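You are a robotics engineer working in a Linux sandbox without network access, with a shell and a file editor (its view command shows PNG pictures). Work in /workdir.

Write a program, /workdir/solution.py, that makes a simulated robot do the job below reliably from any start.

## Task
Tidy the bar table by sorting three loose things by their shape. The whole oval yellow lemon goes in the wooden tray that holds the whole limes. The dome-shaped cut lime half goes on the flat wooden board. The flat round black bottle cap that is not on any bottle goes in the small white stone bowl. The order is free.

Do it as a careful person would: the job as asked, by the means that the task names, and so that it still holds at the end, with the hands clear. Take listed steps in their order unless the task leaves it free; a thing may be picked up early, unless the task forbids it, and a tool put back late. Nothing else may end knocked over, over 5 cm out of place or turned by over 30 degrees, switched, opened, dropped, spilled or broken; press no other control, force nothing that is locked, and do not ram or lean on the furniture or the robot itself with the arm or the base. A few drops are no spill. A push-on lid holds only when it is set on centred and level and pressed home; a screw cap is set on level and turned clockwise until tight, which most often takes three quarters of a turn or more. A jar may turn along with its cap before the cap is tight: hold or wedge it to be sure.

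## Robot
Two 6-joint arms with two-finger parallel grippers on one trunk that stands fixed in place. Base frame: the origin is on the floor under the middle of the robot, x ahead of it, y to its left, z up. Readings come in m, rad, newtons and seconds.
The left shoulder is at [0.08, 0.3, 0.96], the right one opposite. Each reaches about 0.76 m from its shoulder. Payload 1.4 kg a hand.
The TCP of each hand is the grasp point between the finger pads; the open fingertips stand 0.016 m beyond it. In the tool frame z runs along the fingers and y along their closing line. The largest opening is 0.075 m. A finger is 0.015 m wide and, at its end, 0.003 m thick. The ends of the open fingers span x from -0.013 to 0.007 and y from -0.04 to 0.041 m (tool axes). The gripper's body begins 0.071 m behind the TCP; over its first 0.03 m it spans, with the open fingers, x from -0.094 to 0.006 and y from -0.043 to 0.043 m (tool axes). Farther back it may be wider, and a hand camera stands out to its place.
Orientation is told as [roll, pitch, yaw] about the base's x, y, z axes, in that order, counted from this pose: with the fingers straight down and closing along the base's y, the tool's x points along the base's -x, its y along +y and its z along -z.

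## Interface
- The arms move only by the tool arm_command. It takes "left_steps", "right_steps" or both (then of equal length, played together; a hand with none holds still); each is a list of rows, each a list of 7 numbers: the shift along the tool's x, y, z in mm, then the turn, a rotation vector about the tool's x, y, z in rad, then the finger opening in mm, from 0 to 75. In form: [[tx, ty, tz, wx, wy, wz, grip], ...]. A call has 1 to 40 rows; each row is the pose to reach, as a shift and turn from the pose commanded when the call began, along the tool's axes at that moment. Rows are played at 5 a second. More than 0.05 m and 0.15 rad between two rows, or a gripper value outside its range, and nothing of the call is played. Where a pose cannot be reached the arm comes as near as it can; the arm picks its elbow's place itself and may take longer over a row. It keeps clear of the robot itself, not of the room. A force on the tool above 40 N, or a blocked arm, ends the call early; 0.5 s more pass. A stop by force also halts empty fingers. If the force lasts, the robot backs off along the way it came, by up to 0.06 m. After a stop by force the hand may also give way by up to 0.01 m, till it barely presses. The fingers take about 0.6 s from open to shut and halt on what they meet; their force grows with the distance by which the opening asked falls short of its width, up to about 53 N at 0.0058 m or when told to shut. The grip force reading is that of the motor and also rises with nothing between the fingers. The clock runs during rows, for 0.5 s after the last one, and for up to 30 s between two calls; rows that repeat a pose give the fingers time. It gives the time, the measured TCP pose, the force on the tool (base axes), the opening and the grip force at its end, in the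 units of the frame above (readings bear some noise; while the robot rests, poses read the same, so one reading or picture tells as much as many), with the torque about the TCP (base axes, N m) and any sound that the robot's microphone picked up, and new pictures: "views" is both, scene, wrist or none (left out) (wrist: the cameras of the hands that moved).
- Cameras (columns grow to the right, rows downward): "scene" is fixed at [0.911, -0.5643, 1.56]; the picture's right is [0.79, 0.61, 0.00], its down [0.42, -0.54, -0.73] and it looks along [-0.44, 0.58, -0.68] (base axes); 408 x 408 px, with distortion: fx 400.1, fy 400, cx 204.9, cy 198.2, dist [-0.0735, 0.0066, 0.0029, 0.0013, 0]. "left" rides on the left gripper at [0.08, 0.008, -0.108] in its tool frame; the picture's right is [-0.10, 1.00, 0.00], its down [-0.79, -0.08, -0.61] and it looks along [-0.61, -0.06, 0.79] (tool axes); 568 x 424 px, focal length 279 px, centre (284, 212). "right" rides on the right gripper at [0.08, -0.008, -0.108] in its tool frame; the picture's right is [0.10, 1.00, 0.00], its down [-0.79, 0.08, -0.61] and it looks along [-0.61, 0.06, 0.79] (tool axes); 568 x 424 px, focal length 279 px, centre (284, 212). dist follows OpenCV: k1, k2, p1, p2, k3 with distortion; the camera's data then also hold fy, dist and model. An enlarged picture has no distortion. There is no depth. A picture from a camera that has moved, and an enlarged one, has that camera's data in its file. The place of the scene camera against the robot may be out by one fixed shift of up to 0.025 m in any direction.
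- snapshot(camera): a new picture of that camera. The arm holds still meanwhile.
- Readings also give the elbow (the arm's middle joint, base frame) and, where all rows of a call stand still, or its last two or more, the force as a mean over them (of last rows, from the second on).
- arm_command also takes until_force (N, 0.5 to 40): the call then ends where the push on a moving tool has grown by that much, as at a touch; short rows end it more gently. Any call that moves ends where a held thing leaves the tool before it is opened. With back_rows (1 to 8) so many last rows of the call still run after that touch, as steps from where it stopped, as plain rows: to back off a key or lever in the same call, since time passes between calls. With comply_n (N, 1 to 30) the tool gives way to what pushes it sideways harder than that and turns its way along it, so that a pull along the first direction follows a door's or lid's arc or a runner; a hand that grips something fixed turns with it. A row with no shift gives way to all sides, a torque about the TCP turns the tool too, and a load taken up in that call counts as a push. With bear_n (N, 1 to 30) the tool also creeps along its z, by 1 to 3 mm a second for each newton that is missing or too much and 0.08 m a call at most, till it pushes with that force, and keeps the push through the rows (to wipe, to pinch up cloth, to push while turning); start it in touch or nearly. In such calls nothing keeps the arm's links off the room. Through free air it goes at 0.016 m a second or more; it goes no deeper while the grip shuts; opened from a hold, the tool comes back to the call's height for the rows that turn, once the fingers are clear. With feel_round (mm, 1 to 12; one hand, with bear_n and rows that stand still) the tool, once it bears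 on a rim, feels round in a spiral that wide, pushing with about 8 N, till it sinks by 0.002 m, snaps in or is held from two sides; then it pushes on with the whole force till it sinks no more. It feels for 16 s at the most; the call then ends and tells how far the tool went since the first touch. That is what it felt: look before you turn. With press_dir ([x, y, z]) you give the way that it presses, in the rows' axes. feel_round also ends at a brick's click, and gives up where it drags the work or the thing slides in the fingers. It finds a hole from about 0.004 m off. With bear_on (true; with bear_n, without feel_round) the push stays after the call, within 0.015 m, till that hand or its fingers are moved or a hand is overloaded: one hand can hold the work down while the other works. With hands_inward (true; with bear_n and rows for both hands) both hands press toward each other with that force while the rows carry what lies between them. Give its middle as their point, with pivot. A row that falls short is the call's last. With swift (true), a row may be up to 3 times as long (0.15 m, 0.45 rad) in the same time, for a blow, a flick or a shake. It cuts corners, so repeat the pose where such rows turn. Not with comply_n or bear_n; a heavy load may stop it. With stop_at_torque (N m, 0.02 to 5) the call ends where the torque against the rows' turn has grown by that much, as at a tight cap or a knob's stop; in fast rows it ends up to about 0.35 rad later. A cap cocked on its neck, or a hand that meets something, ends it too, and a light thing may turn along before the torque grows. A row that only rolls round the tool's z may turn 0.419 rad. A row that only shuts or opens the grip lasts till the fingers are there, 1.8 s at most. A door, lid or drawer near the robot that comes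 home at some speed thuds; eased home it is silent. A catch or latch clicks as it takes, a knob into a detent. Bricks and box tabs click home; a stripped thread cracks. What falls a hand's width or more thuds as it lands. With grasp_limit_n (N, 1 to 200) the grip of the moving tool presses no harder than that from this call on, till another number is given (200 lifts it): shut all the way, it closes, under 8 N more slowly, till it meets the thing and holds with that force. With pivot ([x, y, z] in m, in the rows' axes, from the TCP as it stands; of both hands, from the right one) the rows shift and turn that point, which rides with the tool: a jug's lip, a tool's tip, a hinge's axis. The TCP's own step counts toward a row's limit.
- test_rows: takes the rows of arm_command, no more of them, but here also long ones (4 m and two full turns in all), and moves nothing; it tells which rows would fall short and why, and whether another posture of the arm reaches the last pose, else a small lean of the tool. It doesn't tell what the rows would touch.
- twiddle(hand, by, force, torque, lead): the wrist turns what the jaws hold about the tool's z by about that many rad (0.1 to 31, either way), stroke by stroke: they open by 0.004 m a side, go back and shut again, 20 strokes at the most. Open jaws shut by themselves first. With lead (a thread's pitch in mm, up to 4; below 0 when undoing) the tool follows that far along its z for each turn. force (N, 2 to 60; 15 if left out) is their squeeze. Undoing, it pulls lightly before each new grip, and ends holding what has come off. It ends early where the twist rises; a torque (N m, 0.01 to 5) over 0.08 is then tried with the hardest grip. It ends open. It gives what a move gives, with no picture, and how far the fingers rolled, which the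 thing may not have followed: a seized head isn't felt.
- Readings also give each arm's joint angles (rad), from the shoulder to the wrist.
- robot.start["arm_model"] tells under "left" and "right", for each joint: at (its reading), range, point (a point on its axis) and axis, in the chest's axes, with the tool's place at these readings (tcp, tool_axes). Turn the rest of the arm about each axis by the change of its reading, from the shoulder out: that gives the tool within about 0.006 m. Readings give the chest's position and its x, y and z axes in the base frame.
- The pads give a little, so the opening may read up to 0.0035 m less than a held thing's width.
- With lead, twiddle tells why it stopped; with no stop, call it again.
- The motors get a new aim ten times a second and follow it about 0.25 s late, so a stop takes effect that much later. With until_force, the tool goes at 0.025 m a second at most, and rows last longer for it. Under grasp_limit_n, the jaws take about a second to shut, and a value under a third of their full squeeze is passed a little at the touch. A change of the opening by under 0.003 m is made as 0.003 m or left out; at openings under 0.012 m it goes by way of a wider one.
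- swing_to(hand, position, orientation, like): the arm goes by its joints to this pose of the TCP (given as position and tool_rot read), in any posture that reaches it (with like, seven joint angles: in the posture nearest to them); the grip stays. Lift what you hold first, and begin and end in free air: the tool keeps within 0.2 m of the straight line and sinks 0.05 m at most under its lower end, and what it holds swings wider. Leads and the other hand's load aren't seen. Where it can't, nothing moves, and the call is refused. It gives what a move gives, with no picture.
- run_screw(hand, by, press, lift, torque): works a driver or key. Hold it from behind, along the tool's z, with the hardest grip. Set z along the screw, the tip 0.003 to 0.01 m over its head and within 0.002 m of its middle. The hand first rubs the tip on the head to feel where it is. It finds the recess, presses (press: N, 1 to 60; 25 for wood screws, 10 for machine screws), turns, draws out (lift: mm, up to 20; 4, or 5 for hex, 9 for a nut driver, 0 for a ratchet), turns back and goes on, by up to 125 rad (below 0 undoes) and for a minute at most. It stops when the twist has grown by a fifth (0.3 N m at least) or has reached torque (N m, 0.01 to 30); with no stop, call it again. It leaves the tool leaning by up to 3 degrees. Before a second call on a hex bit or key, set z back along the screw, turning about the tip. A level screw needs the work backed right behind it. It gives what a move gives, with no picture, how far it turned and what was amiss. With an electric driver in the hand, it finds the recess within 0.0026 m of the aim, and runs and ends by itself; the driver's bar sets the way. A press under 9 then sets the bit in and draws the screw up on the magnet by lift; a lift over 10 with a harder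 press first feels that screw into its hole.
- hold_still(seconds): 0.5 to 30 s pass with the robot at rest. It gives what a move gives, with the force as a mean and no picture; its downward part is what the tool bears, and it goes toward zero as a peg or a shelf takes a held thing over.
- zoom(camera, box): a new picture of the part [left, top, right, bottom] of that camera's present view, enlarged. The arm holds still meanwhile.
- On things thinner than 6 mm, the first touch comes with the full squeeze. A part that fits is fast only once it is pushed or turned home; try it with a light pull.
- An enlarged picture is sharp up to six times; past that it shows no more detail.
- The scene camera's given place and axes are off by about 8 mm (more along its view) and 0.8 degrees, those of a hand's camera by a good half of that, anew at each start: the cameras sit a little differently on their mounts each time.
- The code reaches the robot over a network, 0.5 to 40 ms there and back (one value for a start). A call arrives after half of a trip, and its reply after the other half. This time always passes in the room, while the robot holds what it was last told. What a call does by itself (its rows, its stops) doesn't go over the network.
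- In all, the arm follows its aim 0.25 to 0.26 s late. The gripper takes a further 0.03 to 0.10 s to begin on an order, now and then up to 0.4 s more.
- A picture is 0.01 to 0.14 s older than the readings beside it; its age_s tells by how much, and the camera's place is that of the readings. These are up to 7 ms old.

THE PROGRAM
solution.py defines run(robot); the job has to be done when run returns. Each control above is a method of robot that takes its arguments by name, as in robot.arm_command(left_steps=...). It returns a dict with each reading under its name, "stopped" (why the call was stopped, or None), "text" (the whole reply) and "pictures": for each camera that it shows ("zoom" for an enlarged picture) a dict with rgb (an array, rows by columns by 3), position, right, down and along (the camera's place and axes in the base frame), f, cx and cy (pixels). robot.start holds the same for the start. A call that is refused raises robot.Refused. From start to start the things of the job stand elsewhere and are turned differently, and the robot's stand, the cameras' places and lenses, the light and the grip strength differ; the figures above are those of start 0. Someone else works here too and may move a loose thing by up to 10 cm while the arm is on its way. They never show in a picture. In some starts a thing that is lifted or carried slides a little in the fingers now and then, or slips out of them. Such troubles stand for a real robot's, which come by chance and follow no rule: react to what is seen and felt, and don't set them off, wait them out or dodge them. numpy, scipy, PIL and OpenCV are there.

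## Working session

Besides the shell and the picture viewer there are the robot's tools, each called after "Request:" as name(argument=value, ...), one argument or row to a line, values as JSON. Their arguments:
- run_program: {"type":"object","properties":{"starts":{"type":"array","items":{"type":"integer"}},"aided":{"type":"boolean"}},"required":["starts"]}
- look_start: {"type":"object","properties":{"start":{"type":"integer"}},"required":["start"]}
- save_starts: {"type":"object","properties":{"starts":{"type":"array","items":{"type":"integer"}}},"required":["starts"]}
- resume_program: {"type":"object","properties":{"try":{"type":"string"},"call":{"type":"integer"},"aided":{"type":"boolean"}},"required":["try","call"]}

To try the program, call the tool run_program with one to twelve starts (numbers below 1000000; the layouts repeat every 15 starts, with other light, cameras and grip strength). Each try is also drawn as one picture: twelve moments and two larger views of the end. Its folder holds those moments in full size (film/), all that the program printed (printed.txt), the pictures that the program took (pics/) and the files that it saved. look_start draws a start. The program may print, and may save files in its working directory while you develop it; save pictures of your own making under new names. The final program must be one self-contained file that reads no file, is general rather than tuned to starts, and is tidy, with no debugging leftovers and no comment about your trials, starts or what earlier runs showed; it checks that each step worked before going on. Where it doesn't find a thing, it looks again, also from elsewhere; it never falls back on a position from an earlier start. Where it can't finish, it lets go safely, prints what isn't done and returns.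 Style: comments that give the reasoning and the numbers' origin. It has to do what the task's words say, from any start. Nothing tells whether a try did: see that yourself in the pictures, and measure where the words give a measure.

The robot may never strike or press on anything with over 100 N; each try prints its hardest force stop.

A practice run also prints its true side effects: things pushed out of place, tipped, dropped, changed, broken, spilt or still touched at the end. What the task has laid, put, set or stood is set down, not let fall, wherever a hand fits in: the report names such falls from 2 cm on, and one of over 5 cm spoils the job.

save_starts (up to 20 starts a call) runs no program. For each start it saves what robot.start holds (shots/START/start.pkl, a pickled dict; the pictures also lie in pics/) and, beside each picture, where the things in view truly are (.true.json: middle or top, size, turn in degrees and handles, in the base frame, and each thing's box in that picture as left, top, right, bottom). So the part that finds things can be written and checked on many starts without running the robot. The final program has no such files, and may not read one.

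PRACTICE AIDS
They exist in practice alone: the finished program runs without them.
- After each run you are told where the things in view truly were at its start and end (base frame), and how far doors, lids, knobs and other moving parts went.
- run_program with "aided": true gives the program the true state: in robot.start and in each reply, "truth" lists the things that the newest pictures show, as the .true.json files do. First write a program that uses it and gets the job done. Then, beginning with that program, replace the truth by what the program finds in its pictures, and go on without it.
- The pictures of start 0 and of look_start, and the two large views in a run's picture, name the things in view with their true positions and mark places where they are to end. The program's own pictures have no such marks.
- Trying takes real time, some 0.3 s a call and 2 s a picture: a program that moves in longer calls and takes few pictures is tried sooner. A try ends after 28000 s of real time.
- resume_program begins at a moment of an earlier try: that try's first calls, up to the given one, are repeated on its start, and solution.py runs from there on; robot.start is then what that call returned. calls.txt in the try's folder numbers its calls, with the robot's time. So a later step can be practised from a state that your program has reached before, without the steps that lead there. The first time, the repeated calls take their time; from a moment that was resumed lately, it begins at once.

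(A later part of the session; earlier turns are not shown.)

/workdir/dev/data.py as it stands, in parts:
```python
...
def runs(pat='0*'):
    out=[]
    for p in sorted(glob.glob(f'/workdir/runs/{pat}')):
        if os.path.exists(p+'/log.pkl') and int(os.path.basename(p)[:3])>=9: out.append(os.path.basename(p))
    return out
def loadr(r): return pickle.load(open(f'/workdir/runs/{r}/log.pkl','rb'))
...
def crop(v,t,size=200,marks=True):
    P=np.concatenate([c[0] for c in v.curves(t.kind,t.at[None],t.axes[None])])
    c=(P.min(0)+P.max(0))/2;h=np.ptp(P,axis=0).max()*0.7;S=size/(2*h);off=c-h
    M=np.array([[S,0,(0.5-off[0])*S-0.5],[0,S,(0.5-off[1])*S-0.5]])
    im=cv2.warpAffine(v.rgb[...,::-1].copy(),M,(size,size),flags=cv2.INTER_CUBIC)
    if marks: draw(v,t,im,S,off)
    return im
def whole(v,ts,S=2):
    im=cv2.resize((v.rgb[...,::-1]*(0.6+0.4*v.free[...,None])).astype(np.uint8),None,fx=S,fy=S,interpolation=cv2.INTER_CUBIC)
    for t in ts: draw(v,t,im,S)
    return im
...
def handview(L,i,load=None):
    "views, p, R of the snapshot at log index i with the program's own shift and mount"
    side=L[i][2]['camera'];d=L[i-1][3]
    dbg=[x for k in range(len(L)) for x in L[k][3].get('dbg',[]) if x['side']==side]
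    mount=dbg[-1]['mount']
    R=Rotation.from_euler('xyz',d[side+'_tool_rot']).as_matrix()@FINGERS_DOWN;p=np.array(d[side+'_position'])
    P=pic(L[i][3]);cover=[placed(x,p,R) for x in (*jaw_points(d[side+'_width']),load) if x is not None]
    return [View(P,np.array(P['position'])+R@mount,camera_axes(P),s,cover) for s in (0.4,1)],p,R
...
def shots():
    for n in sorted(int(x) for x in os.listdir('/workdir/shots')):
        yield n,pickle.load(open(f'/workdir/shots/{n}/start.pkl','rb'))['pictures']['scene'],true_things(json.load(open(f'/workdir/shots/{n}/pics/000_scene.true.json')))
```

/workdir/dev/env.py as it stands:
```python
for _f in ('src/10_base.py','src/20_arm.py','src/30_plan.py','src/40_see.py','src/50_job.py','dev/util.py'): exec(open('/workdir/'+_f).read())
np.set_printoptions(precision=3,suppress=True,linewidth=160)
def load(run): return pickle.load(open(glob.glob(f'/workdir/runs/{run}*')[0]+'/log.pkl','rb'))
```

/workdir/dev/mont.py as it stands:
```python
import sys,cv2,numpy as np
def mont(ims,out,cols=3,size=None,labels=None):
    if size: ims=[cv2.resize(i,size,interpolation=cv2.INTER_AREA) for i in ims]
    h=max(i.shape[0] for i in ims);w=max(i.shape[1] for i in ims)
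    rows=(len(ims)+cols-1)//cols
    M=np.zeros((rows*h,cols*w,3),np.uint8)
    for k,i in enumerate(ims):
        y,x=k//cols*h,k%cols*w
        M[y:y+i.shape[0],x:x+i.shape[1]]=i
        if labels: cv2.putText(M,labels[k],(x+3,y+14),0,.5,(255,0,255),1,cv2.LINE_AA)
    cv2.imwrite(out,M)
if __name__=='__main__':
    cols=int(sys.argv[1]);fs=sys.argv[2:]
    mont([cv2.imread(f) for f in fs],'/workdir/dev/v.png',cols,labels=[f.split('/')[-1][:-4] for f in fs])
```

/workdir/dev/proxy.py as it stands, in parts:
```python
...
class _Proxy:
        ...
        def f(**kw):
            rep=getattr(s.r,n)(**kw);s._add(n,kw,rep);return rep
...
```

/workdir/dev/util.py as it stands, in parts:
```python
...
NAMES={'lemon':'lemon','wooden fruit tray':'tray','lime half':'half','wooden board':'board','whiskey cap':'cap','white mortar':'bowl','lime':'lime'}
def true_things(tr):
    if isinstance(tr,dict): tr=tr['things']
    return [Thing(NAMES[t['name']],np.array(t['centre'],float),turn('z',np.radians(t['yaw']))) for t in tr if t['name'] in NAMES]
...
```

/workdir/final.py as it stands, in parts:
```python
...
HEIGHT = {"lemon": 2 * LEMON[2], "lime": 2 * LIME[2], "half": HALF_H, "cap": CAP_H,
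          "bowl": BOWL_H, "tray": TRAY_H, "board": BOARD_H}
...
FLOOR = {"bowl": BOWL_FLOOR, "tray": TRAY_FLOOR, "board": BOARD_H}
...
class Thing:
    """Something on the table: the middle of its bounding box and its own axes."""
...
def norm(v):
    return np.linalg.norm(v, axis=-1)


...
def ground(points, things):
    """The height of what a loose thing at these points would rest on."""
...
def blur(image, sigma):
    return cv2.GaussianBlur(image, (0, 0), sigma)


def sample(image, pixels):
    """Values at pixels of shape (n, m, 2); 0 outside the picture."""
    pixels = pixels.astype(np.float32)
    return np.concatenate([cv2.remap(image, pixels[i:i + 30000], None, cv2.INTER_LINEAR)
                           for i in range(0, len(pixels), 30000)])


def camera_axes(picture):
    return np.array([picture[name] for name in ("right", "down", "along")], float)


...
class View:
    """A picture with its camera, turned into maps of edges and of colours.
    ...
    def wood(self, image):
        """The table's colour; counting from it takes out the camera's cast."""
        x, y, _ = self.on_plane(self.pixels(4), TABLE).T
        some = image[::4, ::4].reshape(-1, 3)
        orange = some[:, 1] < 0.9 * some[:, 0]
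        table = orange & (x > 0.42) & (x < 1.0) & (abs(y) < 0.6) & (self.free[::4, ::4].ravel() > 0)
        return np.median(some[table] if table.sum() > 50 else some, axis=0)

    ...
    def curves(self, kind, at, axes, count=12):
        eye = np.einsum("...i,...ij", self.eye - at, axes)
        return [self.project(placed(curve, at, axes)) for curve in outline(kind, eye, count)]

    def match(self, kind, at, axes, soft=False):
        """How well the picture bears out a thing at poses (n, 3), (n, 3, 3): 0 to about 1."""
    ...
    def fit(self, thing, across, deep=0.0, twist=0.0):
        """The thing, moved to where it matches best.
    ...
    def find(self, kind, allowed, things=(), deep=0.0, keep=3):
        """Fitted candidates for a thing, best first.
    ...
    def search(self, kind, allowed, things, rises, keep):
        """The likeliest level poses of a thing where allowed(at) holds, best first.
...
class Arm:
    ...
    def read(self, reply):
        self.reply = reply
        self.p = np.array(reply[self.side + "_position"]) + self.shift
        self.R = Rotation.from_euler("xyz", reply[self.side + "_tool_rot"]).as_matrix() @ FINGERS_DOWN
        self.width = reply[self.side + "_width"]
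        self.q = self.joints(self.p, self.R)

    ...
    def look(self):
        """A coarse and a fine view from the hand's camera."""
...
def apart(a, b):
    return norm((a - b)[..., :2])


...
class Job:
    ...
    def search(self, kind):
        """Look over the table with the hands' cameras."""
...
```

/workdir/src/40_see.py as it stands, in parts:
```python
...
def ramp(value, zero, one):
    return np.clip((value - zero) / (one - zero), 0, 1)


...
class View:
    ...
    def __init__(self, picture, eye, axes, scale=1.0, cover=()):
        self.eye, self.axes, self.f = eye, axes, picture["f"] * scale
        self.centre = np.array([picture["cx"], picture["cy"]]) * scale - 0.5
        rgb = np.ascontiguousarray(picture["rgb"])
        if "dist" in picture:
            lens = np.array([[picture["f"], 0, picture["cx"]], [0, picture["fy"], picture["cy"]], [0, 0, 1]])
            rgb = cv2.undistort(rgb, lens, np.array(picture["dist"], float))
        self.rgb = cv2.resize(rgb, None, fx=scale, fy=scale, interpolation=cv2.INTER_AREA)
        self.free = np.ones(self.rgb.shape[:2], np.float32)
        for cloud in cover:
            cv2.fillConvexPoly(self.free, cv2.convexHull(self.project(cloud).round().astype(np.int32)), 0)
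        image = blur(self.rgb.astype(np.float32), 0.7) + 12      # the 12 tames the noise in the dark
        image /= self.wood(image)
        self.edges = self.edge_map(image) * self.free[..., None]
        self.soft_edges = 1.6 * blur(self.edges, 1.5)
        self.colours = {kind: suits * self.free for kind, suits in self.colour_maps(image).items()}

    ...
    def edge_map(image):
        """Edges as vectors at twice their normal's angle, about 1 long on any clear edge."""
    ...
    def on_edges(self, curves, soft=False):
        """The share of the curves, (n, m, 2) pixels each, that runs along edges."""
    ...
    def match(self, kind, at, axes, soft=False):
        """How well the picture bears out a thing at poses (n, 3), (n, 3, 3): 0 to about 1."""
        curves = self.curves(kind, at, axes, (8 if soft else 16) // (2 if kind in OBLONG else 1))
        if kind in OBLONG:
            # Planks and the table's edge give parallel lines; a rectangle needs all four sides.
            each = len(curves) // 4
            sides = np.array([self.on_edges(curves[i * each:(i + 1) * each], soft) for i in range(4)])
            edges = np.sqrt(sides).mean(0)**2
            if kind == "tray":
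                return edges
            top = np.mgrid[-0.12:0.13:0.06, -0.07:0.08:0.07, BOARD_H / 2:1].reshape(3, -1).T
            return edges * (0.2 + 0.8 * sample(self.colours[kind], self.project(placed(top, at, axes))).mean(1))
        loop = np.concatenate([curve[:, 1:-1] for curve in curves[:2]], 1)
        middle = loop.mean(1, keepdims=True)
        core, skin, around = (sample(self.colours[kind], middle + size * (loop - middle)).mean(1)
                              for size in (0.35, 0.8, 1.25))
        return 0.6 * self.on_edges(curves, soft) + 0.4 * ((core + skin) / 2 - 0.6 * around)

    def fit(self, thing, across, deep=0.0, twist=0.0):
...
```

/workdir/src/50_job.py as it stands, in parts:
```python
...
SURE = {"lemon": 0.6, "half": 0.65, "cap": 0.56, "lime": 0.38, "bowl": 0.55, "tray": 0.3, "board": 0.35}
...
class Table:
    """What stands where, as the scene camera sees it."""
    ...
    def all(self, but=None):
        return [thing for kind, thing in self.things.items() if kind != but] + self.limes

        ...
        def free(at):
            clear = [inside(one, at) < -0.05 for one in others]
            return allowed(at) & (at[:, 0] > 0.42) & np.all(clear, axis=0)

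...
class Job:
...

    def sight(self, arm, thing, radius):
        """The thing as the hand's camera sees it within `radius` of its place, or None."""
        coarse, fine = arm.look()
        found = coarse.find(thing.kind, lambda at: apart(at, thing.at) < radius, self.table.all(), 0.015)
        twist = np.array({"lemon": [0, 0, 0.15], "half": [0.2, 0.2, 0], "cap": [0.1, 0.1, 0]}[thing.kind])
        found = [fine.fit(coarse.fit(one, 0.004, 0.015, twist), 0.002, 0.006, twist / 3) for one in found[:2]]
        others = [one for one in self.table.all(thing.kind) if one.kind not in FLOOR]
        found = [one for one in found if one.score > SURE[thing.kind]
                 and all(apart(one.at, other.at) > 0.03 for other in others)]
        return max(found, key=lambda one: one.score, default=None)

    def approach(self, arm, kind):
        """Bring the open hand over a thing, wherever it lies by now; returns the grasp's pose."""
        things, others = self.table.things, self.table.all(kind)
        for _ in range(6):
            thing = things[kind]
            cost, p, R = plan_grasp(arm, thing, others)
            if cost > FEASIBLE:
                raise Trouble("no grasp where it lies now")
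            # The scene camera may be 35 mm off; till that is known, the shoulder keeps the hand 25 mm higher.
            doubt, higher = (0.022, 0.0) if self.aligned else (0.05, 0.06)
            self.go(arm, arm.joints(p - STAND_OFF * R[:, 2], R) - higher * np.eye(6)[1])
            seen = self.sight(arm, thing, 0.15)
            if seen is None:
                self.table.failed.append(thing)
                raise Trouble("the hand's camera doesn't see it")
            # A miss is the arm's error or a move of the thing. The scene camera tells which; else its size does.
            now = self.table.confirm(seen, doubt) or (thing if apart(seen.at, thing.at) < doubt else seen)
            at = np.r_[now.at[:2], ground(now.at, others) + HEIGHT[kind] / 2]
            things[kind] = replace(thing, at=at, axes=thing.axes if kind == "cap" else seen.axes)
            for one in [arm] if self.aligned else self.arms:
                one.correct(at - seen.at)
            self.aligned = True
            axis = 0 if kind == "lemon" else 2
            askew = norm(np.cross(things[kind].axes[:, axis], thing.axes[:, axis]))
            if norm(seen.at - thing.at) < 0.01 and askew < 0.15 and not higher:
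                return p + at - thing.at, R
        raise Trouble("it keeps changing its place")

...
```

```bash
cd /workdir; cat dev/data.py; cat dev/r11.py dev/r12.py | head -60; python - <<'EOF'
exec(open('/workdir/dev/data.py').read())
ims=[]
for r,ii in (('020_start54',[93,103]),('020_start55',[80,87])):
    L=loadr(r)
    for i in ii:
        p=L[i][3]['pictures']; print(i,L[i][0],list(p))
        for c in p: ims.append(cv2.imdecode(p[c]['png'],1)[...,::-1])
cv2.imwrite('dev/v.png',np.vstack([np.hstack(ims[:2]),np.hstack(ims[2:])]))
EOF
```

```text
exec(open('/workdir/dev/env.py').read())
def runs(pat='0*'):
    out=[]
    for p in sorted(glob.glob(f'/workdir/runs/{pat}')):
        if os.path.exists(p+'/log.pkl') and int(os.path.basename(p)[:3])>=9: out.append(os.path.basename(p))
    return out
def loadr(r): return pickle.load(open(f'/workdir/runs/{r}/log.pkl','rb'))
def proj(p,P):
    d=np.asarray(P)-p['position'];z=d@p['along']
    return np.stack([p['cx']+p['f']*(d@p['right'])/z,p['cy']+p['f']*(d@p['down'])/z],-1)
def sview(p,shift=0): return View(p,np.array(p['position'])+shift,np.array([p[k] for k in('right','down','along')]))
def draw(v,t,im,S=1,off=(0,0),col=(255,0,255)):
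    for c in v.curves(t.kind,t.at[None],t.axes[None]):
        for p in (c[0,1:-1]-off+0.5)*S-0.5:
            if abs(p).max()<5000: cv2.circle(im,tuple(np.round(p*16).astype(int)),16,col,-1,cv2.LINE_AA,4)
def crop(v,t,size=200,marks=True):
    P=np.concatenate([c[0] for c in v.curves(t.kind,t.at[None],t.axes[None])])
    c=(P.min(0)+P.max(0))/2;h=np.ptp(P,axis=0).max()*0.7;S=size/(2*h);off=c-h
    M=np.array([[S,0,(0.5-off[0])*S-0.5],[0,S,(0.5-off[1])*S-0.5]])
    im=cv2.warpAffine(v.rgb[...,::-1].copy(),M,(size,size),flags=cv2.INTER_CUBIC)
    if marks: draw(v,t,im,S,off)
    return im
def whole(v,ts,S=2):
    im=cv2.resize((v.rgb[...,::-1]*(0.6+0.4*v.free[...,None])).astype(np.uint8),None,fx=S,fy=S,interpolation=cv2.INTER_CUBIC)
    for t in ts: draw(v,t,im,S)
    return im
def hands(L):
    "hand pictures: (tag, side, picture, p, R, width, truth)"
    last=L[0][3]
    for n,tag,kw,d in L:
        if 'left_position' in d: last=d
        if n=='snapshot' and kw['camera']!='scene':
            s=kw['camera'];R=Rotation.from_euler('xyz',last[s+'_tool_rot']).as_matrix()@FINGERS_DOWN
            yield tag,s,pic(d),np.array(last[s+'_position']),R,last[s+'_width'],true_things(d['truth']) if 'truth' in d else None

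def handview(L,i,load=None):
    "views, p, R of the snapshot at log index i with the program's own shift and mount"
    side=L[i][2]['camera'];d=L[i-1][3]
    dbg=[x for k in range(len(L)) for x in L[k][3].get('dbg',[]) if x['side']==side]
    mount=dbg[-1]['mount']
    R=Rotation.from_euler('xyz',d[side+'_tool_rot']).as_matrix()@FINGERS_DOWN;p=np.array(d[side+'_position'])
    P=pic(L[i][3]);cover=[placed(x,p,R) for x in (*jaw_points(d[side+'_width']),load) if x is not None]
    return [View(P,np.array(P['position'])+R@mount,camera_axes(P),s,cover) for s in (0.4,1)],p,R
def aligns(L): return [i for i,(n,tag,kw,d) in enumerate(L) if n=='snapshot' and tag.startswith('align')]
def shots():
    for n in sorted(int(x) for x in os.listdir('/workdir/shots')):
        yield n,pickle.load(open(f'/workdir/shots/{n}/start.pkl','rb'))['pictures']['scene'],true_things(json.load(open(f'/workdir/shots/{n}/pics/000_scene.true.json')))
exec(open('/workdir/dev/r9.py').read().split('def one')[0])
SURE['board']=0.2
def one(a):
    n,p,W=a;T=Table(Fake(p));T.survey();out=[]
    off=np.median([f.at-min((w for w in W if w.kind==f.kind),key=lambda w:apart(w.at,f.at)).at for f in T.all()],0)
    def note(f):
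        near=min(W,key=lambda w:apart(w.at,f.at-off));d=apart(near.at,f.at-off)
        if not(near.kind==f.kind and d<0.03): out.append((f.kind,round(float(f.score),2),n,near.kind if d<0.03 else '-',np.round(f.at[:2],2).tolist()))
    for k in TARGET:
        for f in T.scene.find(k,in_reach,T.all(),keep=4): note(f)
    b=[w for w in W if w.kind=='board'][0];SURE['board']=0.05
    v,f=T.locate('board',T.scene,T.zoom,lambda at:in_reach(at)&(apart(at,b.at)>0.15));SURE['board']=0.2
    if f: note(f)
    t=T.things['tray'];v=T.zoom(t.at,0.21);tr=[]
    for f in v.find('lime',lambda at:inside(t,at)>0.015,T.all(),keep=7):
        note(f)
        if min(apart(w.at,f.at-off) for w in W if w.kind=='lime')<0.015: tr.append(f.score)
    out.append(('truelime',-round(float(sorted(tr)[::-1][3]),2) if len(tr)>3 else 0,n))
    return out
import multiprocessing as mp
cv2.setNumThreads(0)
with mp.Pool(2) as P: R=sum(P.map(one,list(shots())),[])
for k in ('cap','lemon','half','board','lime','truelime'):
    print(k,[x[1:] for x in sorted([x for x in R if x[0]==k and (k=='truelime' or x[3]=='-')],key=lambda x:-x[1])[:9]])
    if k in TARGET: print('   on others',[x[1:4] for x in sorted([x for x in R if x[0]==k and x[3]!='-'],key=lambda x:-x[1])[:6]])
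exec(open('/workdir/dev/r9.py').read().split('def one')[0])
SURE['board']=0.3;SURE['lime']=0.38
def one(a):
    n,p,W=a;T=Table(Fake(p));T.survey();out={}
    off=np.median([f.at-min((w for w in W if w.kind==f.kind),key=lambda w:apart(w.at,f.at)).at for f in T.all()],0)
    F=[t for t in T.all() if t.kind in FLOOR]
    for w in W:
        if w.kind in FLOOR: continue
        s=[]
        for k in ('lemon','half','cap','lime'):
            f=T.scene.find(k,lambda at:apart(at,w.at+off)<0.025,F,keep=1);s.append(f[0].score if f else 0)
        out.setdefault(w.kind,[]).append(s)
    return n,out
import multiprocessing as mp
cv2.setNumThreads(0)
with mp.Pool(2) as P: R=P.map(one,list(shots()))
K=['lemon','half','cap','lime']
for a in K:
    A=np.array([(n,*s) for n,o in R for s in o.get(a,[])])
    for b in K:
        if a!=b:
            d=A[:,1+K.index(a)]-A[:,1+K.index(b)];o=np.argsort(d)[:4]
            print(f'{a} as {b}: max {A[:,1+K.index(b)].max():.2f} least margins',[(int(A[i,0]),round(float(d[i]),2)) for i in o])
d=[(o['lemon'][0][0]+o['half'][0][1]-o['lemon'][0][1]-o['half'][0][0],n) for n,o in R];print('swap',np.round(sorted(d)[:5],2).tolist())
d=[(o['lemon'][0][0]-max(s[0] for s in o['lime']),n) for n,o in R];print('lemon vs lime-as-lemon',np.round(sorted(d)[:5],2).tolist())
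d=[(o['half'][0][1]-max(s[1] for s in o['lime']),n) for n,o in R];print('half vs lime-as-half',np.round(sorted(d)[:5],2).tolist())
93 snapshot ['right']
103 snapshot ['right']
80 snapshot ['right']
87 snapshot ['right']
```

View /workdir/dev/v.png

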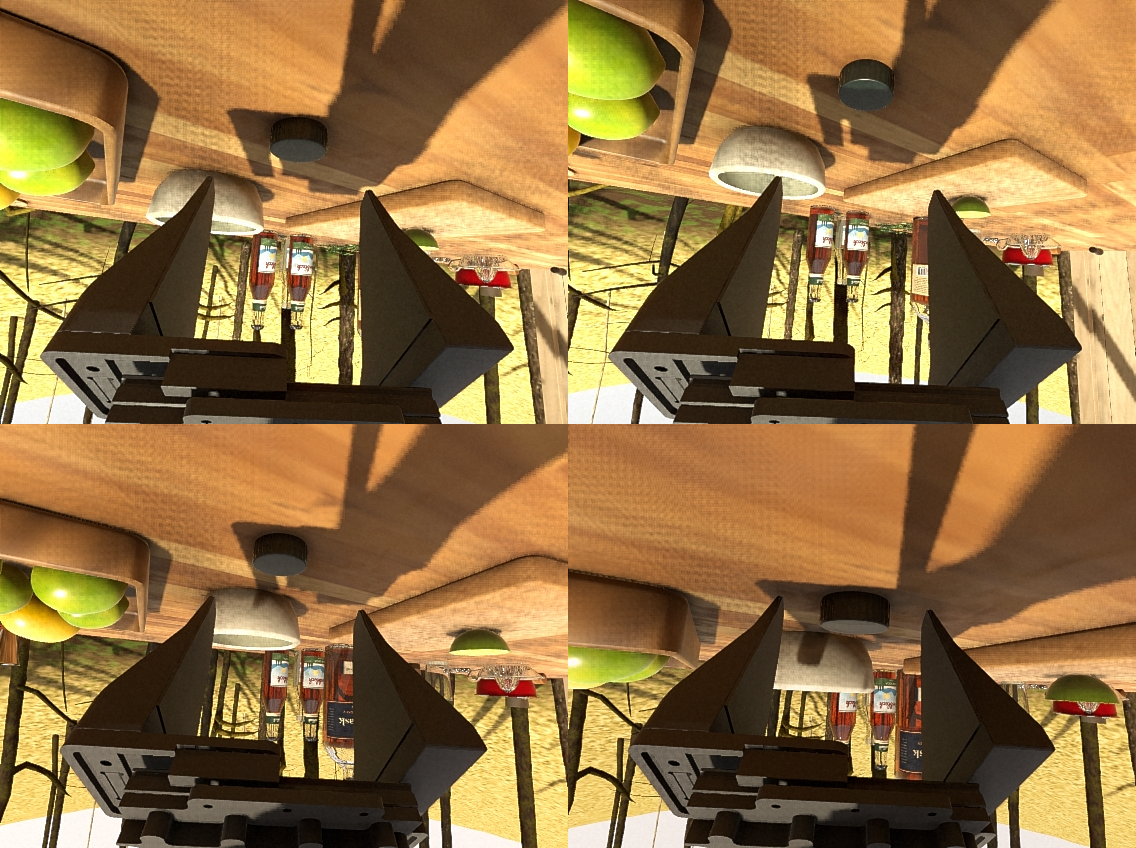

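```bash
cd /workdir; cat dev/env.py; cat > dev/u1.py <<'EOF'
exec(open('/workdir/dev/data.py').read())
ims=[]
for r,i in (('020_start54',93),('020_start55',87)):
    L=loadr(r)
    (c,f),p,R=handview(L,i)
    T=[t for t in true_things(L[i][3]['truth']) if t.kind=='cap'][0]
    print(r,'true',T.at)
    for t in c.search('cap',lambda at:apart(at,T.at)<0.15,[],[-0.015,0,0.015],6): print('  search',np.round(t.at*1000),round(t.score,2))
    g=c.fit(T,0.015,0.015);print('  truefit coarse',np.round(g.at*1000),round(g.score,2),'soft',c.match('cap',g.at[None],g.axes[None],True));g=f.fit(g,0.002,0.006);print('  fine',np.round(g.at*1000),round(g.score,2))
    for t in c.find('cap',lambda at:apart(at,T.at)<0.15,[],0.015): print('  find',np.round(t.at*1000),round(t.score,2))
    ims.append(np.hstack([whole(f,[g],1),cv2.cvtColor((f.colours['cap']*255).astype(np.uint8),cv2.COLOR_GRAY2BGR)]))
cv2.imwrite('dev/v.png',np.vstack(ims))
EOF
python dev/u1.py
```

```text
for _f in ('src/10_base.py','src/20_arm.py','src/30_plan.py','src/40_see.py','src/50_job.py','dev/util.py'): exec(open('/workdir/'+_f).read())
np.set_printoptions(precision=3,suppress=True,linewidth=160)
def load(run): return pickle.load(open(glob.glob(f'/workdir/runs/{run}*')[0]+'/log.pkl','rb'))
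020_start54 true [0.59  0.005 0.907]
  search [590.   4. 907.] 0.65
  search [727.   8. 922.] 0.38
  search [705. -43. 922.] 0.35
  search [613. -99. 892.] 0.28
  search [652.  57. 892.] 0.25
  search [660.  29. 892.] 0.18
  truefit coarse [587.   3. 909.] 0.72 soft [0.672]
  fine [592.   8. 906.] 0.71
  find [586.   3. 910.] 0.72
  find [727.  18. 935.] 0.45
  find [722. -37. 911.] 0.32
020_start55 true [ 0.49  -0.095  0.907]
  search [ 476. -107.  907.] 0.65
  search [484.  34. 922.] 0.5
  search [450.  49. 922.] 0.41
  search [ 574. -203.  892.] 0.4
  search [ 509. -102.  922.] 0.37
  search [631. -86. 922.] 0.33
  truefit coarse [492. -99. 902.] 0.68 soft [0.645]
  fine [493. -98. 902.] 0.77
  find [494. -98. 901.] 0.69
  find [495.  52. 921.] 0.57
  find [452.  70. 918.] 0.4
```

View /workdir/dev/v.png

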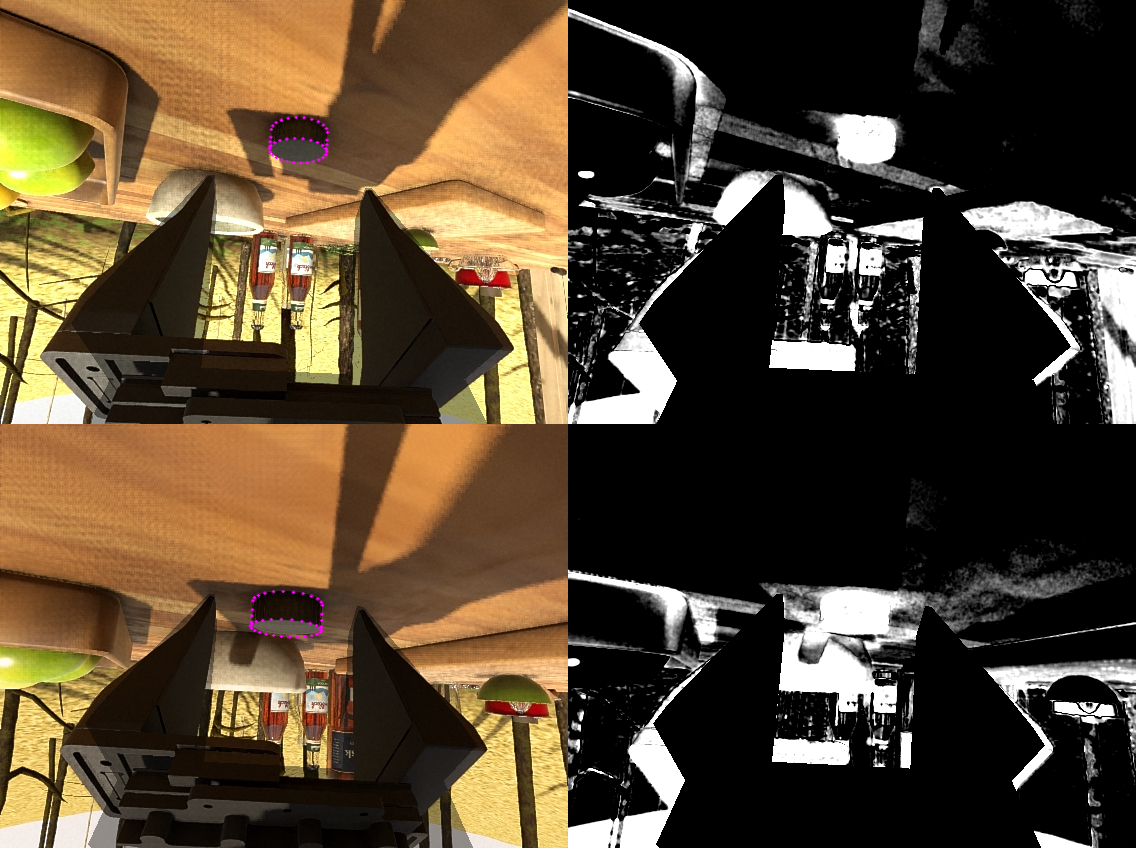

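```bash
cd /workdir; cat dev/util.py dev/r9.py dev/fake.py; cat > dev/u2.py <<'EOF'
# which things were moved by someone, and how far the first sightings lie off
exec(open('/workdir/dev/data.py').read())
import re
for r in runs():
    if int(r[:3])<12: continue
    L=loadr(r);last={}
    for i,(n,tag,kw,d) in enumerate(L):
        for t in d.get('truth') or []:
            k=NAMES.get(t['name'])
            if not k or k=='lime': continue
            c=np.array(t['centre'])
            if k in last and apart(c,last[k])>0.02 and abs(c[2]-last[k][2])<0.002 and not tag.startswith(('plan_release','track')): print(r,i,k,tag[:28],round(1000*apart(c,last[k])))
            last[k]=c
EOF
python dev/u2.py; cat runs/01[2-9]*/out.txt runs/020*/out.txt | grep -a sight | python -c "
import sys,re,numpy as np
R={}
for l in sys.stdin:
    m=re.search(r'sight (\w+)\[.*?\]@([\d.]+) off \[(.*?)\].*shift \[(.*?)\]',l)
    if m: R.setdefault(m[1],[]).append([float(m[2]),*map(int,m[3].split()),*map(int,m[4].split())])
for k,v in R.items():
    v=np.array(v);print(k,len(v),'score pct',np.percentile(v[:,0],[0,2,10,50]),'|dz| pct',np.percentile(abs(v[:,3]),[50,90,95,99,100]),'shift z',np.percentile(v[:,6],[0,1,10,90,99,100]))
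"
```

```text
import json,pickle,sys,time,glob,os
NAMES={'lemon':'lemon','wooden fruit tray':'tray','lime half':'half','wooden board':'board','whiskey cap':'cap','white mortar':'bowl','lime':'lime'}
def true_things(tr):
    if isinstance(tr,dict): tr=tr['things']
    return [Thing(NAMES[t['name']],np.array(t['centre'],float),turn('z',np.radians(t['yaw']))) for t in tr if t['name'] in NAMES]
def layout(i): return true_things(json.load(open(f'/workdir/shots/{i%15}/pics/000_scene.true.json')))

sys.path.insert(0,'/workdir/dev')
from mont import mont
def pic(d,c=None):
    p=dict(d['pictures'][c] if c else list(d['pictures'].values())[0]);p['rgb']=cv2.imdecode(p['png'],1);return p
# survey on the saved starts (zooms made by enlarging the whole picture)
exec(open('/workdir/dev/data.py').read())
class Fake:
    def __init__(s,p):
        s.p=p;K=np.array([[p['f'],0,p['cx']],[0,p['fy'],p['cy']],[0,0,1]]);s.rgb=cv2.undistort(np.ascontiguousarray(p['rgb']),K,np.array(p['dist'],float));s.n=0
    def snapshot(s,camera): return {'pictures':{'scene':s.p}}
    def zoom(s,camera,box):
        s.n+=1;k=408/(box[2]-box[0]);p={x:s.p[x] for x in('position','right','down','along')}
        p.update(f=s.p['f']*k,cx=(s.p['cx']-box[0])*k,cy=(s.p['cy']-box[1])*k)
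        M=np.array([[k,0,(0.5-box[0])*k-.5],[0,k,(0.5-box[1])*k-.5]])
        p['rgb']=cv2.warpAffine(s.rgb,M,(408,408),flags=cv2.INTER_CUBIC);return {'pictures':{'zoom':p}}
def one(a):
    n,p,W=a;T=Table(Fake(p));T.survey();S={};bad=[]
    off=np.median([f.at-min((w for w in W if w.kind==f.kind),key=lambda w:apart(w.at,f.at)).at for f in T.all()],0)
    for k in ('bowl','tray','board','lemon','half','cap'):
        w=[t for t in W if t.kind==k];f=T.things.get(k)
        if f is None: bad.append(k+' missing');continue
        e=apart(f.at-off,w[0].at) if w else 0;S[k]=(f.score,e)
        if e>0.02: bad.append(f'{k} off {e*1000:.0f} @{f.score:.2f}')
    if len(T.limes)!=4: bad.append(f'{len(T.limes)} limes')
    S['lime']=(min([l.score for l in T.limes],default=0),0)
    return n,S,bad,T.robot.n
if __name__=='__main__':
    import multiprocessing as mp
    cv2.setNumThreads(0)
    with mp.Pool(2) as P: R=P.map(one,list(shots()))
    for n,S,bad,z in R:
        if bad: print(n,bad)
    for k in ('bowl','tray','board','lemon','half','cap','lime'):
        a=np.array([(n,*S[k]) for n,S,b,z in R if k in S]);o=np.argsort(a[:,1])[:5]
        print(k,'median',np.median(a[:,1]).round(2),'lowest',[(int(x[0]),round(float(x[1]),2)) for x in a[o]],'err 90%',np.percentile(a[:,2]*1000,90).round())
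    print('zooms',np.mean([r[3] for r in R]))
# survey offline: zooms are emulated from the recorded tiles
exec(open('/workdir/dev/data.py').read())
class Fake:
    def __init__(s,L,tag):
        s.p=pic([d for n,t,kw,d in L if n=='snapshot' and t==tag][0]);s.T=[pic(d) for n,t,kw,d in L if n=='zoom' and t==tag];s.n=0
    def snapshot(s,camera): return {'pictures':{'scene':s.p}}
    def zoom(s,camera,box):
        s.n+=1;k=408/(box[2]-box[0]);p={x:s.p[x] for x in('position','right','down','along')}
        p.update(f=s.p['f']*k,cx=(s.p['cx']-box[0])*k,cy=(s.p['cy']-box[1])*k)
        u,v=np.meshgrid((np.arange(408)+.5-p['cx'])/p['f'],(np.arange(408)+.5-p['cy'])/p['f']);acc=0;w=0
        for t in s.T:
            U,V=(u*t['f']+t['cx']-.5).astype('f'),(v*t['f']+t['cy']-.5).astype('f');m=np.clip(np.minimum(np.minimum(U,407-U),np.minimum(V,407-V)),1e-3,30)[...,None]
            acc=acc+m*cv2.remap(t['rgb'],U,V,cv2.INTER_CUBIC,borderMode=cv2.BORDER_REPLICATE);w=w+m
        p['rgb']=(acc/w).astype(np.uint8);return {'pictures':{'zoom':p}}
C={r:(R,t) for r,R,t in pickle.load(open('dev/cams.pkl','rb'))}
013_start17 51 half plan_grasp left half[517 133 79
013_start19 44 half plan_grasp left half[485 112 95
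014_start32 47 half plan_grasp left half[491 113 84
015_start30 49 board plan_grasp left half[514   2 52
015_start31 40 half plan_grasp right half[430 18 65
015_start35 45 half sight left half[446  80 913] 61
015_start37 72 half plan_grasp left cap[594  19  52
015_start44 79 half plan_grasp left cap[521  65  62
019_start31 47 half plan_grasp left half[430 184 66
020_start46 45 half plan_grasp left half[454 178 59
020_start54 46 half plan_grasp left half[495  89 52
lemon 166 score pct [0.69 0.71 0.74 0.84] |dz| pct [ 2.    6.5   8.    9.35 10.  ] shift z [-10.    -9.35  -6.     4.     7.35   9.  ]
half 150 score pct [0.73   0.8198 0.88   0.96  ] |dz| pct [ 1.    5.   11.   26.75 41.  ] shift z [-49.   -33.32  -8.     5.1    8.     9.  ]
cap 155 score pct [0.59   0.6208 0.69   0.9   ] |dz| pct [ 1.  10.  26.8 42.  46. ] shift z [-166.   -158.46  -36.6     7.     12.46   14.  ]
```

```bash
cd /workdir; cat > dev/u3.py <<'EOF'
# brightness of the cap's side and top against the wood and against its surroundings, in hand and scene views
exec(open('/workdir/dev/data.py').read())
def light(v):
    im=blur(v.rgb.astype(np.float32),0.7)+12;im/=v.wood(im);return np.log(im[...,1])
def stats(v,g):
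    C=v.curves('cap',g.at[None],g.axes[None],16);far,low,near=[c[:,1:-1] for c in C[:3]];l=light(v)
    side=sample(l,(low+near)/2)[0,2:-2];top=sample(l,(far[:,::1]+near)/2)[0,3:-3]
    loop=np.concatenate([far,low],1);m=loop.mean(1,keepdims=True);ar=sample(l,m+1.3*(loop-m))[0]
    return np.mean(side),np.mean(top),np.median(ar),g.score
def hand(r):
    L=loadr(r);out=[]
    for i,(n,tag,kw,d) in enumerate(L):
        if n=='snapshot' and tag.startswith('sight') and 'cap' in tag and d.get('truth'):
            T=[t for t in true_things(d['truth']) if t.kind=='cap']
            if not T: continue
            try: (c,f),p,R=handview(L,i)
            except IndexError: continue
            g=f.fit(c.fit(T[0],0.015,0.015),0.002,0.006)
            if g.score>0.55: out.append((r,i,*stats(f,g)))
    return out
def scene(a):
    n,p,W=a
    v=View(p,np.array(p['position']),camera_axes(p));T=[t for t in W if t.kind=='cap']
    if not T: return []
    f=v.find('cap',lambda at:apart(at,T[0].at)<0.06,[],0.0,2)
    return [(n,0,*stats(v,f[0]))] if f else []
import multiprocessing as mp
cv2.setNumThreads(0)
with mp.Pool(2) as P:
    H=sum(P.map(hand,[r for r in runs() if int(r[:3])>=12]),[]);S=sum(P.map(scene,list(shots())),[])
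for nm,X in(('hand',H),('scene',S)):
    a=np.array([x[2:] for x in X]);print(nm,len(a))
    for j,k in enumerate(['side','top','around','score']): print('  ',k,np.percentile(a[:,j],[0,2,10,50,90,98,100]))
    print('   side-around',np.percentile(a[:,0]-a[:,2],[0,2,10,50,90,98,100]))
    print([(x[0],x[1],round(float(x[2]),2)) for x in sorted(X,key=lambda x:-x[2])[:6]])
EOF
OMP_NUM_THREADS=1 python dev/u3.py
```

```text
hand 147
   side [-1.805 -1.658 -1.532 -1.378 -1.114 -0.957 -0.758]
   top [-0.799 -0.766 -0.633 -0.355 -0.13  -0.067 -0.045]
   around [-0.745 -0.709 -0.616 -0.347 -0.055 -0.018  0.134]
   score [0.558 0.634 0.703 0.835 0.944 1.006 1.034]
   side-around [-1.389 -1.317 -1.23  -1.04  -0.812 -0.634 -0.614]
[('020_start55', 96, -0.76), ('020_start55', 93, -0.94), ('020_start54', 133, -0.96), ('015_start35', 93, -0.96), ('015_start35', 82, -0.96), ('015_start35', 90, -0.98)]
scene 80
   side [-1.577 -1.538 -1.432 -1.204 -0.885 -0.776 -0.471]
   top [-0.702 -0.666 -0.624 -0.478  0.34   0.413  0.449]
   around [-0.191 -0.183 -0.146 -0.09   0.006  0.105  0.37 ]
   score [0.624 0.728 0.776 0.836 0.89  0.906 0.932]
   side-around [-1.505 -1.499 -1.381 -1.134 -0.769 -0.69  -0.673]
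[(9, 0, -0.47), (8, 0, -0.77), (1038, 0, -0.78), (1042, 0, -0.78), (12, 0, -0.78), (1003, 0, -0.79)]
```

```bash
cd /workdir; cp -r src dev/src_020 && python - <<'EOF'
import re
p='src/40_see.py';s=open(p).read()
s=s.replace('''        self.edges = self.edge_map(image) * self.free[..., None]
''','''        self.light = np.log(image[..., 1])
        self.edges = self.edge_map(image) * self.free[..., None]
''')
s=s.replace('''        return 0.6 * self.on_edges(curves, soft) + 0.4 * ((core + skin) / 2 - 0.6 * around)
''','''        score = 0.6 * self.on_edges(curves, soft) + 0.4 * ((core + skin) / 2 - 0.6 * around)
        if kind == "cap":       # shadows are grey too, but its side is never over half as bright as its surroundings
            side = sample(self.light, (curves[1] + curves[2])[:, 2:-2] / 2).mean(1)
            beside = sample(self.light, middle + 1.3 * (loop - middle)).mean(1)
            score *= 0.5 + 0.5 * ramp(beside - side, 0.2, 0.6)
        return score
''')
open(p,'w').write(s)
p='src/50_job.py';s=open(p).read()
a=s.index('    def sight(');b=s.index('    def approach(')
s=s[:a]+'''    def sight(self, arm, thing, radius):
        """The thing as the hand's camera sees it within `radius` of its place, or None."""
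        coarse, fine = arm.look()
        others = self.table.all(thing.kind)
        twist = np.array({"lemon": [0, 0, 0.15], "half": [0.2, 0.2, 0], "cap": [0.1, 0.1, 0]}[thing.kind])

        def likely(at, slack=0.0):
            # It rests on something, the arm knows its height within 15 mm, and no two things share a place.
            rests = abs(at[..., 2] - ground(at, others) - HEIGHT[thing.kind] / 2) < 0.016 + slack
            vacant = [apart(at, one.at) > 0.03 for one in others if one.kind not in FLOOR]
            return rests & np.all(vacant, axis=0) & (apart(at, thing.at) < radius + slack)

        found = [fine.fit(coarse.fit(one, 0.004, 0.015, twist), 0.002, 0.006, twist / 3)
                 for one in coarse.find(thing.kind, likely, others, 0.015)[:2]]
        found = [one for one in found if one.score > SURE[thing.kind] and likely(one.at, 0.004)]
        return max(found, key=lambda one: one.score - apart(one.at, thing.at), default=None)

'''+s[b:]
open(p,'w').write(s)
EOF
cat > dev/u4.py <<'EOF'
# sight() offline on all logged hand pictures: expected near the truth, moved 8 cm, or with the true one shut out
exec(open('/workdir/dev/data.py').read())
KINDS=sys.argv[1].split(',');STEP=int(sys.argv[2])
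def hand(r):
    L=loadr(r);out=[];rng=np.random.default_rng(int(r[9:]));W={}
    for i,(n,tag,kw,d) in enumerate(L):
        for t in true_things(d.get('truth') or []):
            if t.kind!='lime': W[t.kind]=t
        if not i: limes=[t for t in true_things(d['truth']) if t.kind=='lime']
        if n=='snapshot' and tag.startswith('sight') and d.get('truth'):
            kind=tag.split()[2].split('[')[0]
            if kind not in KINDS or rng.integers(STEP): continue
            try: V,p,R=handview(L,i)
            except IndexError: continue
            T=W[kind]
            if apart(p,T.at)>0.13 or not [t for t in true_things(d['truth']) if t.kind==kind]: continue
            J=Job.__new__(Job);J.table=Table(None);J.table.things=dict(W);J.table.limes=limes
            class A: look=staticmethod(lambda:V)
            near=apart(p,T.at)<0.03 and p[2]-T.at[2]<0.04
            e=replace(T,at=T.at+np.r_[rng.normal(0,0.003,2),0])
            s=J.sight(A,e,0.025 if near else 0.15)
            J.table.limes=limes+[Thing('lime',T.at,T.axes)];old=dict(SURE);SURE[kind]=0.2
            f=J.sight(A,e,0.15);SURE.update(old)
            out.append((kind,r,i,s.score if s else 0,norm(s.at-T.at) if s else 0,f.score if f else 0,apart(f.at,T.at) if f else 0))
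    return out
import multiprocessing as mp
cv2.setNumThreads(0)
with mp.Pool(2) as P: H=sum(P.map(hand,[r for r in runs() if int(r[:3])>=12],1),[])
for k in KINDS:
    X=[x for x in H if x[0]==k];a=np.array([x[3:] for x in X]);f=lambda x:(x[1][4:],x[2],*np.round(x[3:],3).tolist())
    print(k,len(X),'score',np.percentile(a[:,0],[0,2,10,50]),'err',np.percentile(a[:,1],[50,90,98,100]),'false',np.percentile(a[:,2],[50,90,98,100]))
    print('  low',[f(x) for x in sorted(X,key=lambda x:x[3])[:5]]);print('  far',[f(x) for x in sorted(X,key=lambda x:-x[4])[:4]]);print('  false',[f(x) for x in sorted(X,key=lambda x:-x[5])[:5]])
EOF
time OMP_NUM_THREADS=1 python dev/u4.py cap,half,lemon 1
```

```text
cap 147 score [0.    0.    0.735 0.917] err [0.007 0.013 0.022 0.041] false [0.    0.489 0.61  0.645]
  low [('start34', 80, 0.0, 0.0, 0.406, 0.049), ('start55', 84, 0.0, 0.0, 0.645, 0.03), ('start55', 109, 0.0, 0.0, 0.27, 0.076), ('start55', 113, 0.0, 0.0, 0.292, 0.065), ('start55', 139, 0, 0, 0, 0)]
  far [('start54', 137, 0.636, 0.041, 0.636, 0.038), ('start40', 88, 0.627, 0.026, 0.0, 0.0), ('start34', 89, 0.76, 0.026, 0.0, 0.0), ('start55', 87, 0.728, 0.022, 0.0, 0.0)]
  false [('start55', 84, 0.0, 0.0, 0.645, 0.03), ('start54', 137, 0.636, 0.041, 0.636, 0.038), ('start49', 88, 1.041, 0.008, 0.625, 0.049), ('start49', 91, 1.011, 0.008, 0.609, 0.049), ('start41', 92, 0.993, 0.004, 0.596, 0.049)]
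half 146 score [0.716 0.823 0.872 0.962] err [0.006 0.015 0.018 0.02 ] false [0.    0.662 0.809 0.902]
  low [('start31', 56, 0.716, 0.004, 0.804, 0.051), ('start35', 46, 0.74, 0.007, 0.0, 0.0), ('start31', 62, 0.806, 0.004, 0.0, 0.0), ('start31', 59, 0.825, 0.005, 0.803, 0.067), ('start20', 48, 0.83, 0.006, 0.0, 0.0)]
  far [('start40', 47, 1.008, 0.02, 0.656, 0.041), ('start40', 43, 0.974, 0.02, 0.684, 0.035), ('start55', 47, 0.898, 0.019, 0.621, 0.062), ('start55', 51, 0.928, 0.018, 0.624, 0.046)]
  false [('start38', 46, 0.964, 0.005, 0.902, 0.137), ('start36', 43, 1.029, 0.008, 0.871, 0.119), ('start32', 60, 1.053, 0.005, 0.841, 0.113), ('start52', 55, 0.958, 0.005, 0.805, 0.098), ('start31', 56, 0.716, 0.004, 0.804, 0.051)]
lemon 162 score [0.681 0.712 0.735 0.84 ] err [0.005 0.008 0.011 0.015] false [0.    0.    0.534 0.601]
  low [('start56', 31, 0.681, 0.011, 0.0, 0.0), ('start47', 27, 0.704, 0.005, 0.0, 0.0), ('start33', 25, 0.707, 0.006, 0.0, 0.0), ('start49', 27, 0.712, 0.006, 0.0, 0.0), ('start47', 24, 0.712, 0.005, 0.0, 0.0)]
  far [('start44', 14, 0.958, 0.015, 0.0, 0.0), ('start44', 19, 0.919, 0.011, 0.0, 0.0), ('start56', 31, 0.681, 0.011, 0.0, 0.0), ('start44', 23, 0.875, 0.011, 0.586, 0.151)]
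  false [('start30', 21, 0.792, 0.008, 0.601, 0.037), ('start44', 23, 0.875, 0.011, 0.586, 0.151), ('start54', 23, 0.947, 0.001, 0.566, 0.129), ('start45', 24, 0.718, 0.006, 0.557, 0.045), ('start49', 17, 0.847, 0.007, 0.452, 0.141)]
real	1m44.335s
user	3m22.030s
sys	0m1.580s
```

```bash
cd /workdir; cat > dev/u5.py <<'EOF'
exec(open('/workdir/dev/data.py').read())
ims=[];kind=sys.argv[1]
for a in sys.argv[2:]:
    r,i=a.split(':');i=int(i);r=[x for x in runs() if x.endswith('start'+r)][-1]
    L=loadr(r)
    (c,f),p,R=handview(L,i)
    T=[t for t in true_things(L[i][3]['truth']) if t.kind==kind][0]
    twist=np.array({"lemon": [0, 0, 0.15], "half": [0.2, 0.2, 0], "cap": [0.1, 0.1, 0]}[kind])
    F=c.find(kind,lambda at:apart(at,T.at)<0.05,[],0.015)
    G=[c.fit(x,0.004,0.015,twist) for x in F[:1]];H=[f.fit(x,0.002,0.006,twist/3) for x in G]
    B=max((f.fit(f.fit(replace(G[0],at=c.eye+(G[0].at-c.eye)*k*norm(T.at-c.eye)/norm(G[0].at-c.eye),axes=np.eye(3)),0.004,0.008,twist),0.002,0.004,twist/3) for k in (0.9,1,1.1)),key=lambda t:t.score)
    print(a,[(np.round((x.at-T.at)*1000).tolist(),round(float(x.score),2)) for x in F[:1]+G+H+[B]],'coarse at best',c.match(kind,B.at[None],B.axes[None]),c.match(kind,B.at[None],B.axes[None],True))
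    ims.append(np.vstack([crop(f,B,200,False),crop(f,H[0],200),crop(f,B,200)]))
cv2.imwrite('dev/v.png',np.hstack(ims))
EOF
python dev/u5.py cap 34:80 55:84 54:137 40:88 34:89 55:87 && echo ok
```

```text
34:80 [([-2.0, -9.0, -3.0], 0.66), ([-18.0, -22.0, 2.0], 0.79), ([-21.0, -24.0, 3.0], 0.74), ([1.0, -5.0, -4.0], 0.9)] coarse at best [0.742] [0.667]
55:84 [([-5.0, -7.0, -2.0], 0.68), ([-21.0, -18.0, 3.0], 0.72), ([-22.0, -20.0, 4.0], 0.64), ([3.0, -4.0, -6.0], 0.93)] coarse at best [0.751] [0.671]
54:137 [([-12.0, -9.0, 7.0], 0.65), ([-24.0, -19.0, 13.0], 0.66), ([-30.0, -24.0, 16.0], 0.64), ([1.0, 2.0, -1.0], 0.84)] coarse at best [0.652] [0.579]
40:88 [([-20.0, -13.0, 2.0], 0.63), ([-13.0, -15.0, -0.0], 0.68), ([-19.0, -20.0, 2.0], 0.7), ([3.0, -4.0, -5.0], 0.88)] coarse at best [0.705] [0.616]
34:89 [([-3.0, -5.0, -3.0], 0.67), ([-15.0, -17.0, 0.0], 0.78), ([-17.0, -19.0, 1.0], 0.76), ([0.0, -3.0, -4.0], 0.92)] coarse at best [0.725] [0.683]
55:87 [([4.0, -3.0, -6.0], 0.69), ([-13.0, -14.0, -1.0], 0.76), ([-15.0, -16.0, 0.0], 0.73), ([3.0, -3.0, -6.0], 0.9)] coarse at best [0.737] [0.665]
ok
```

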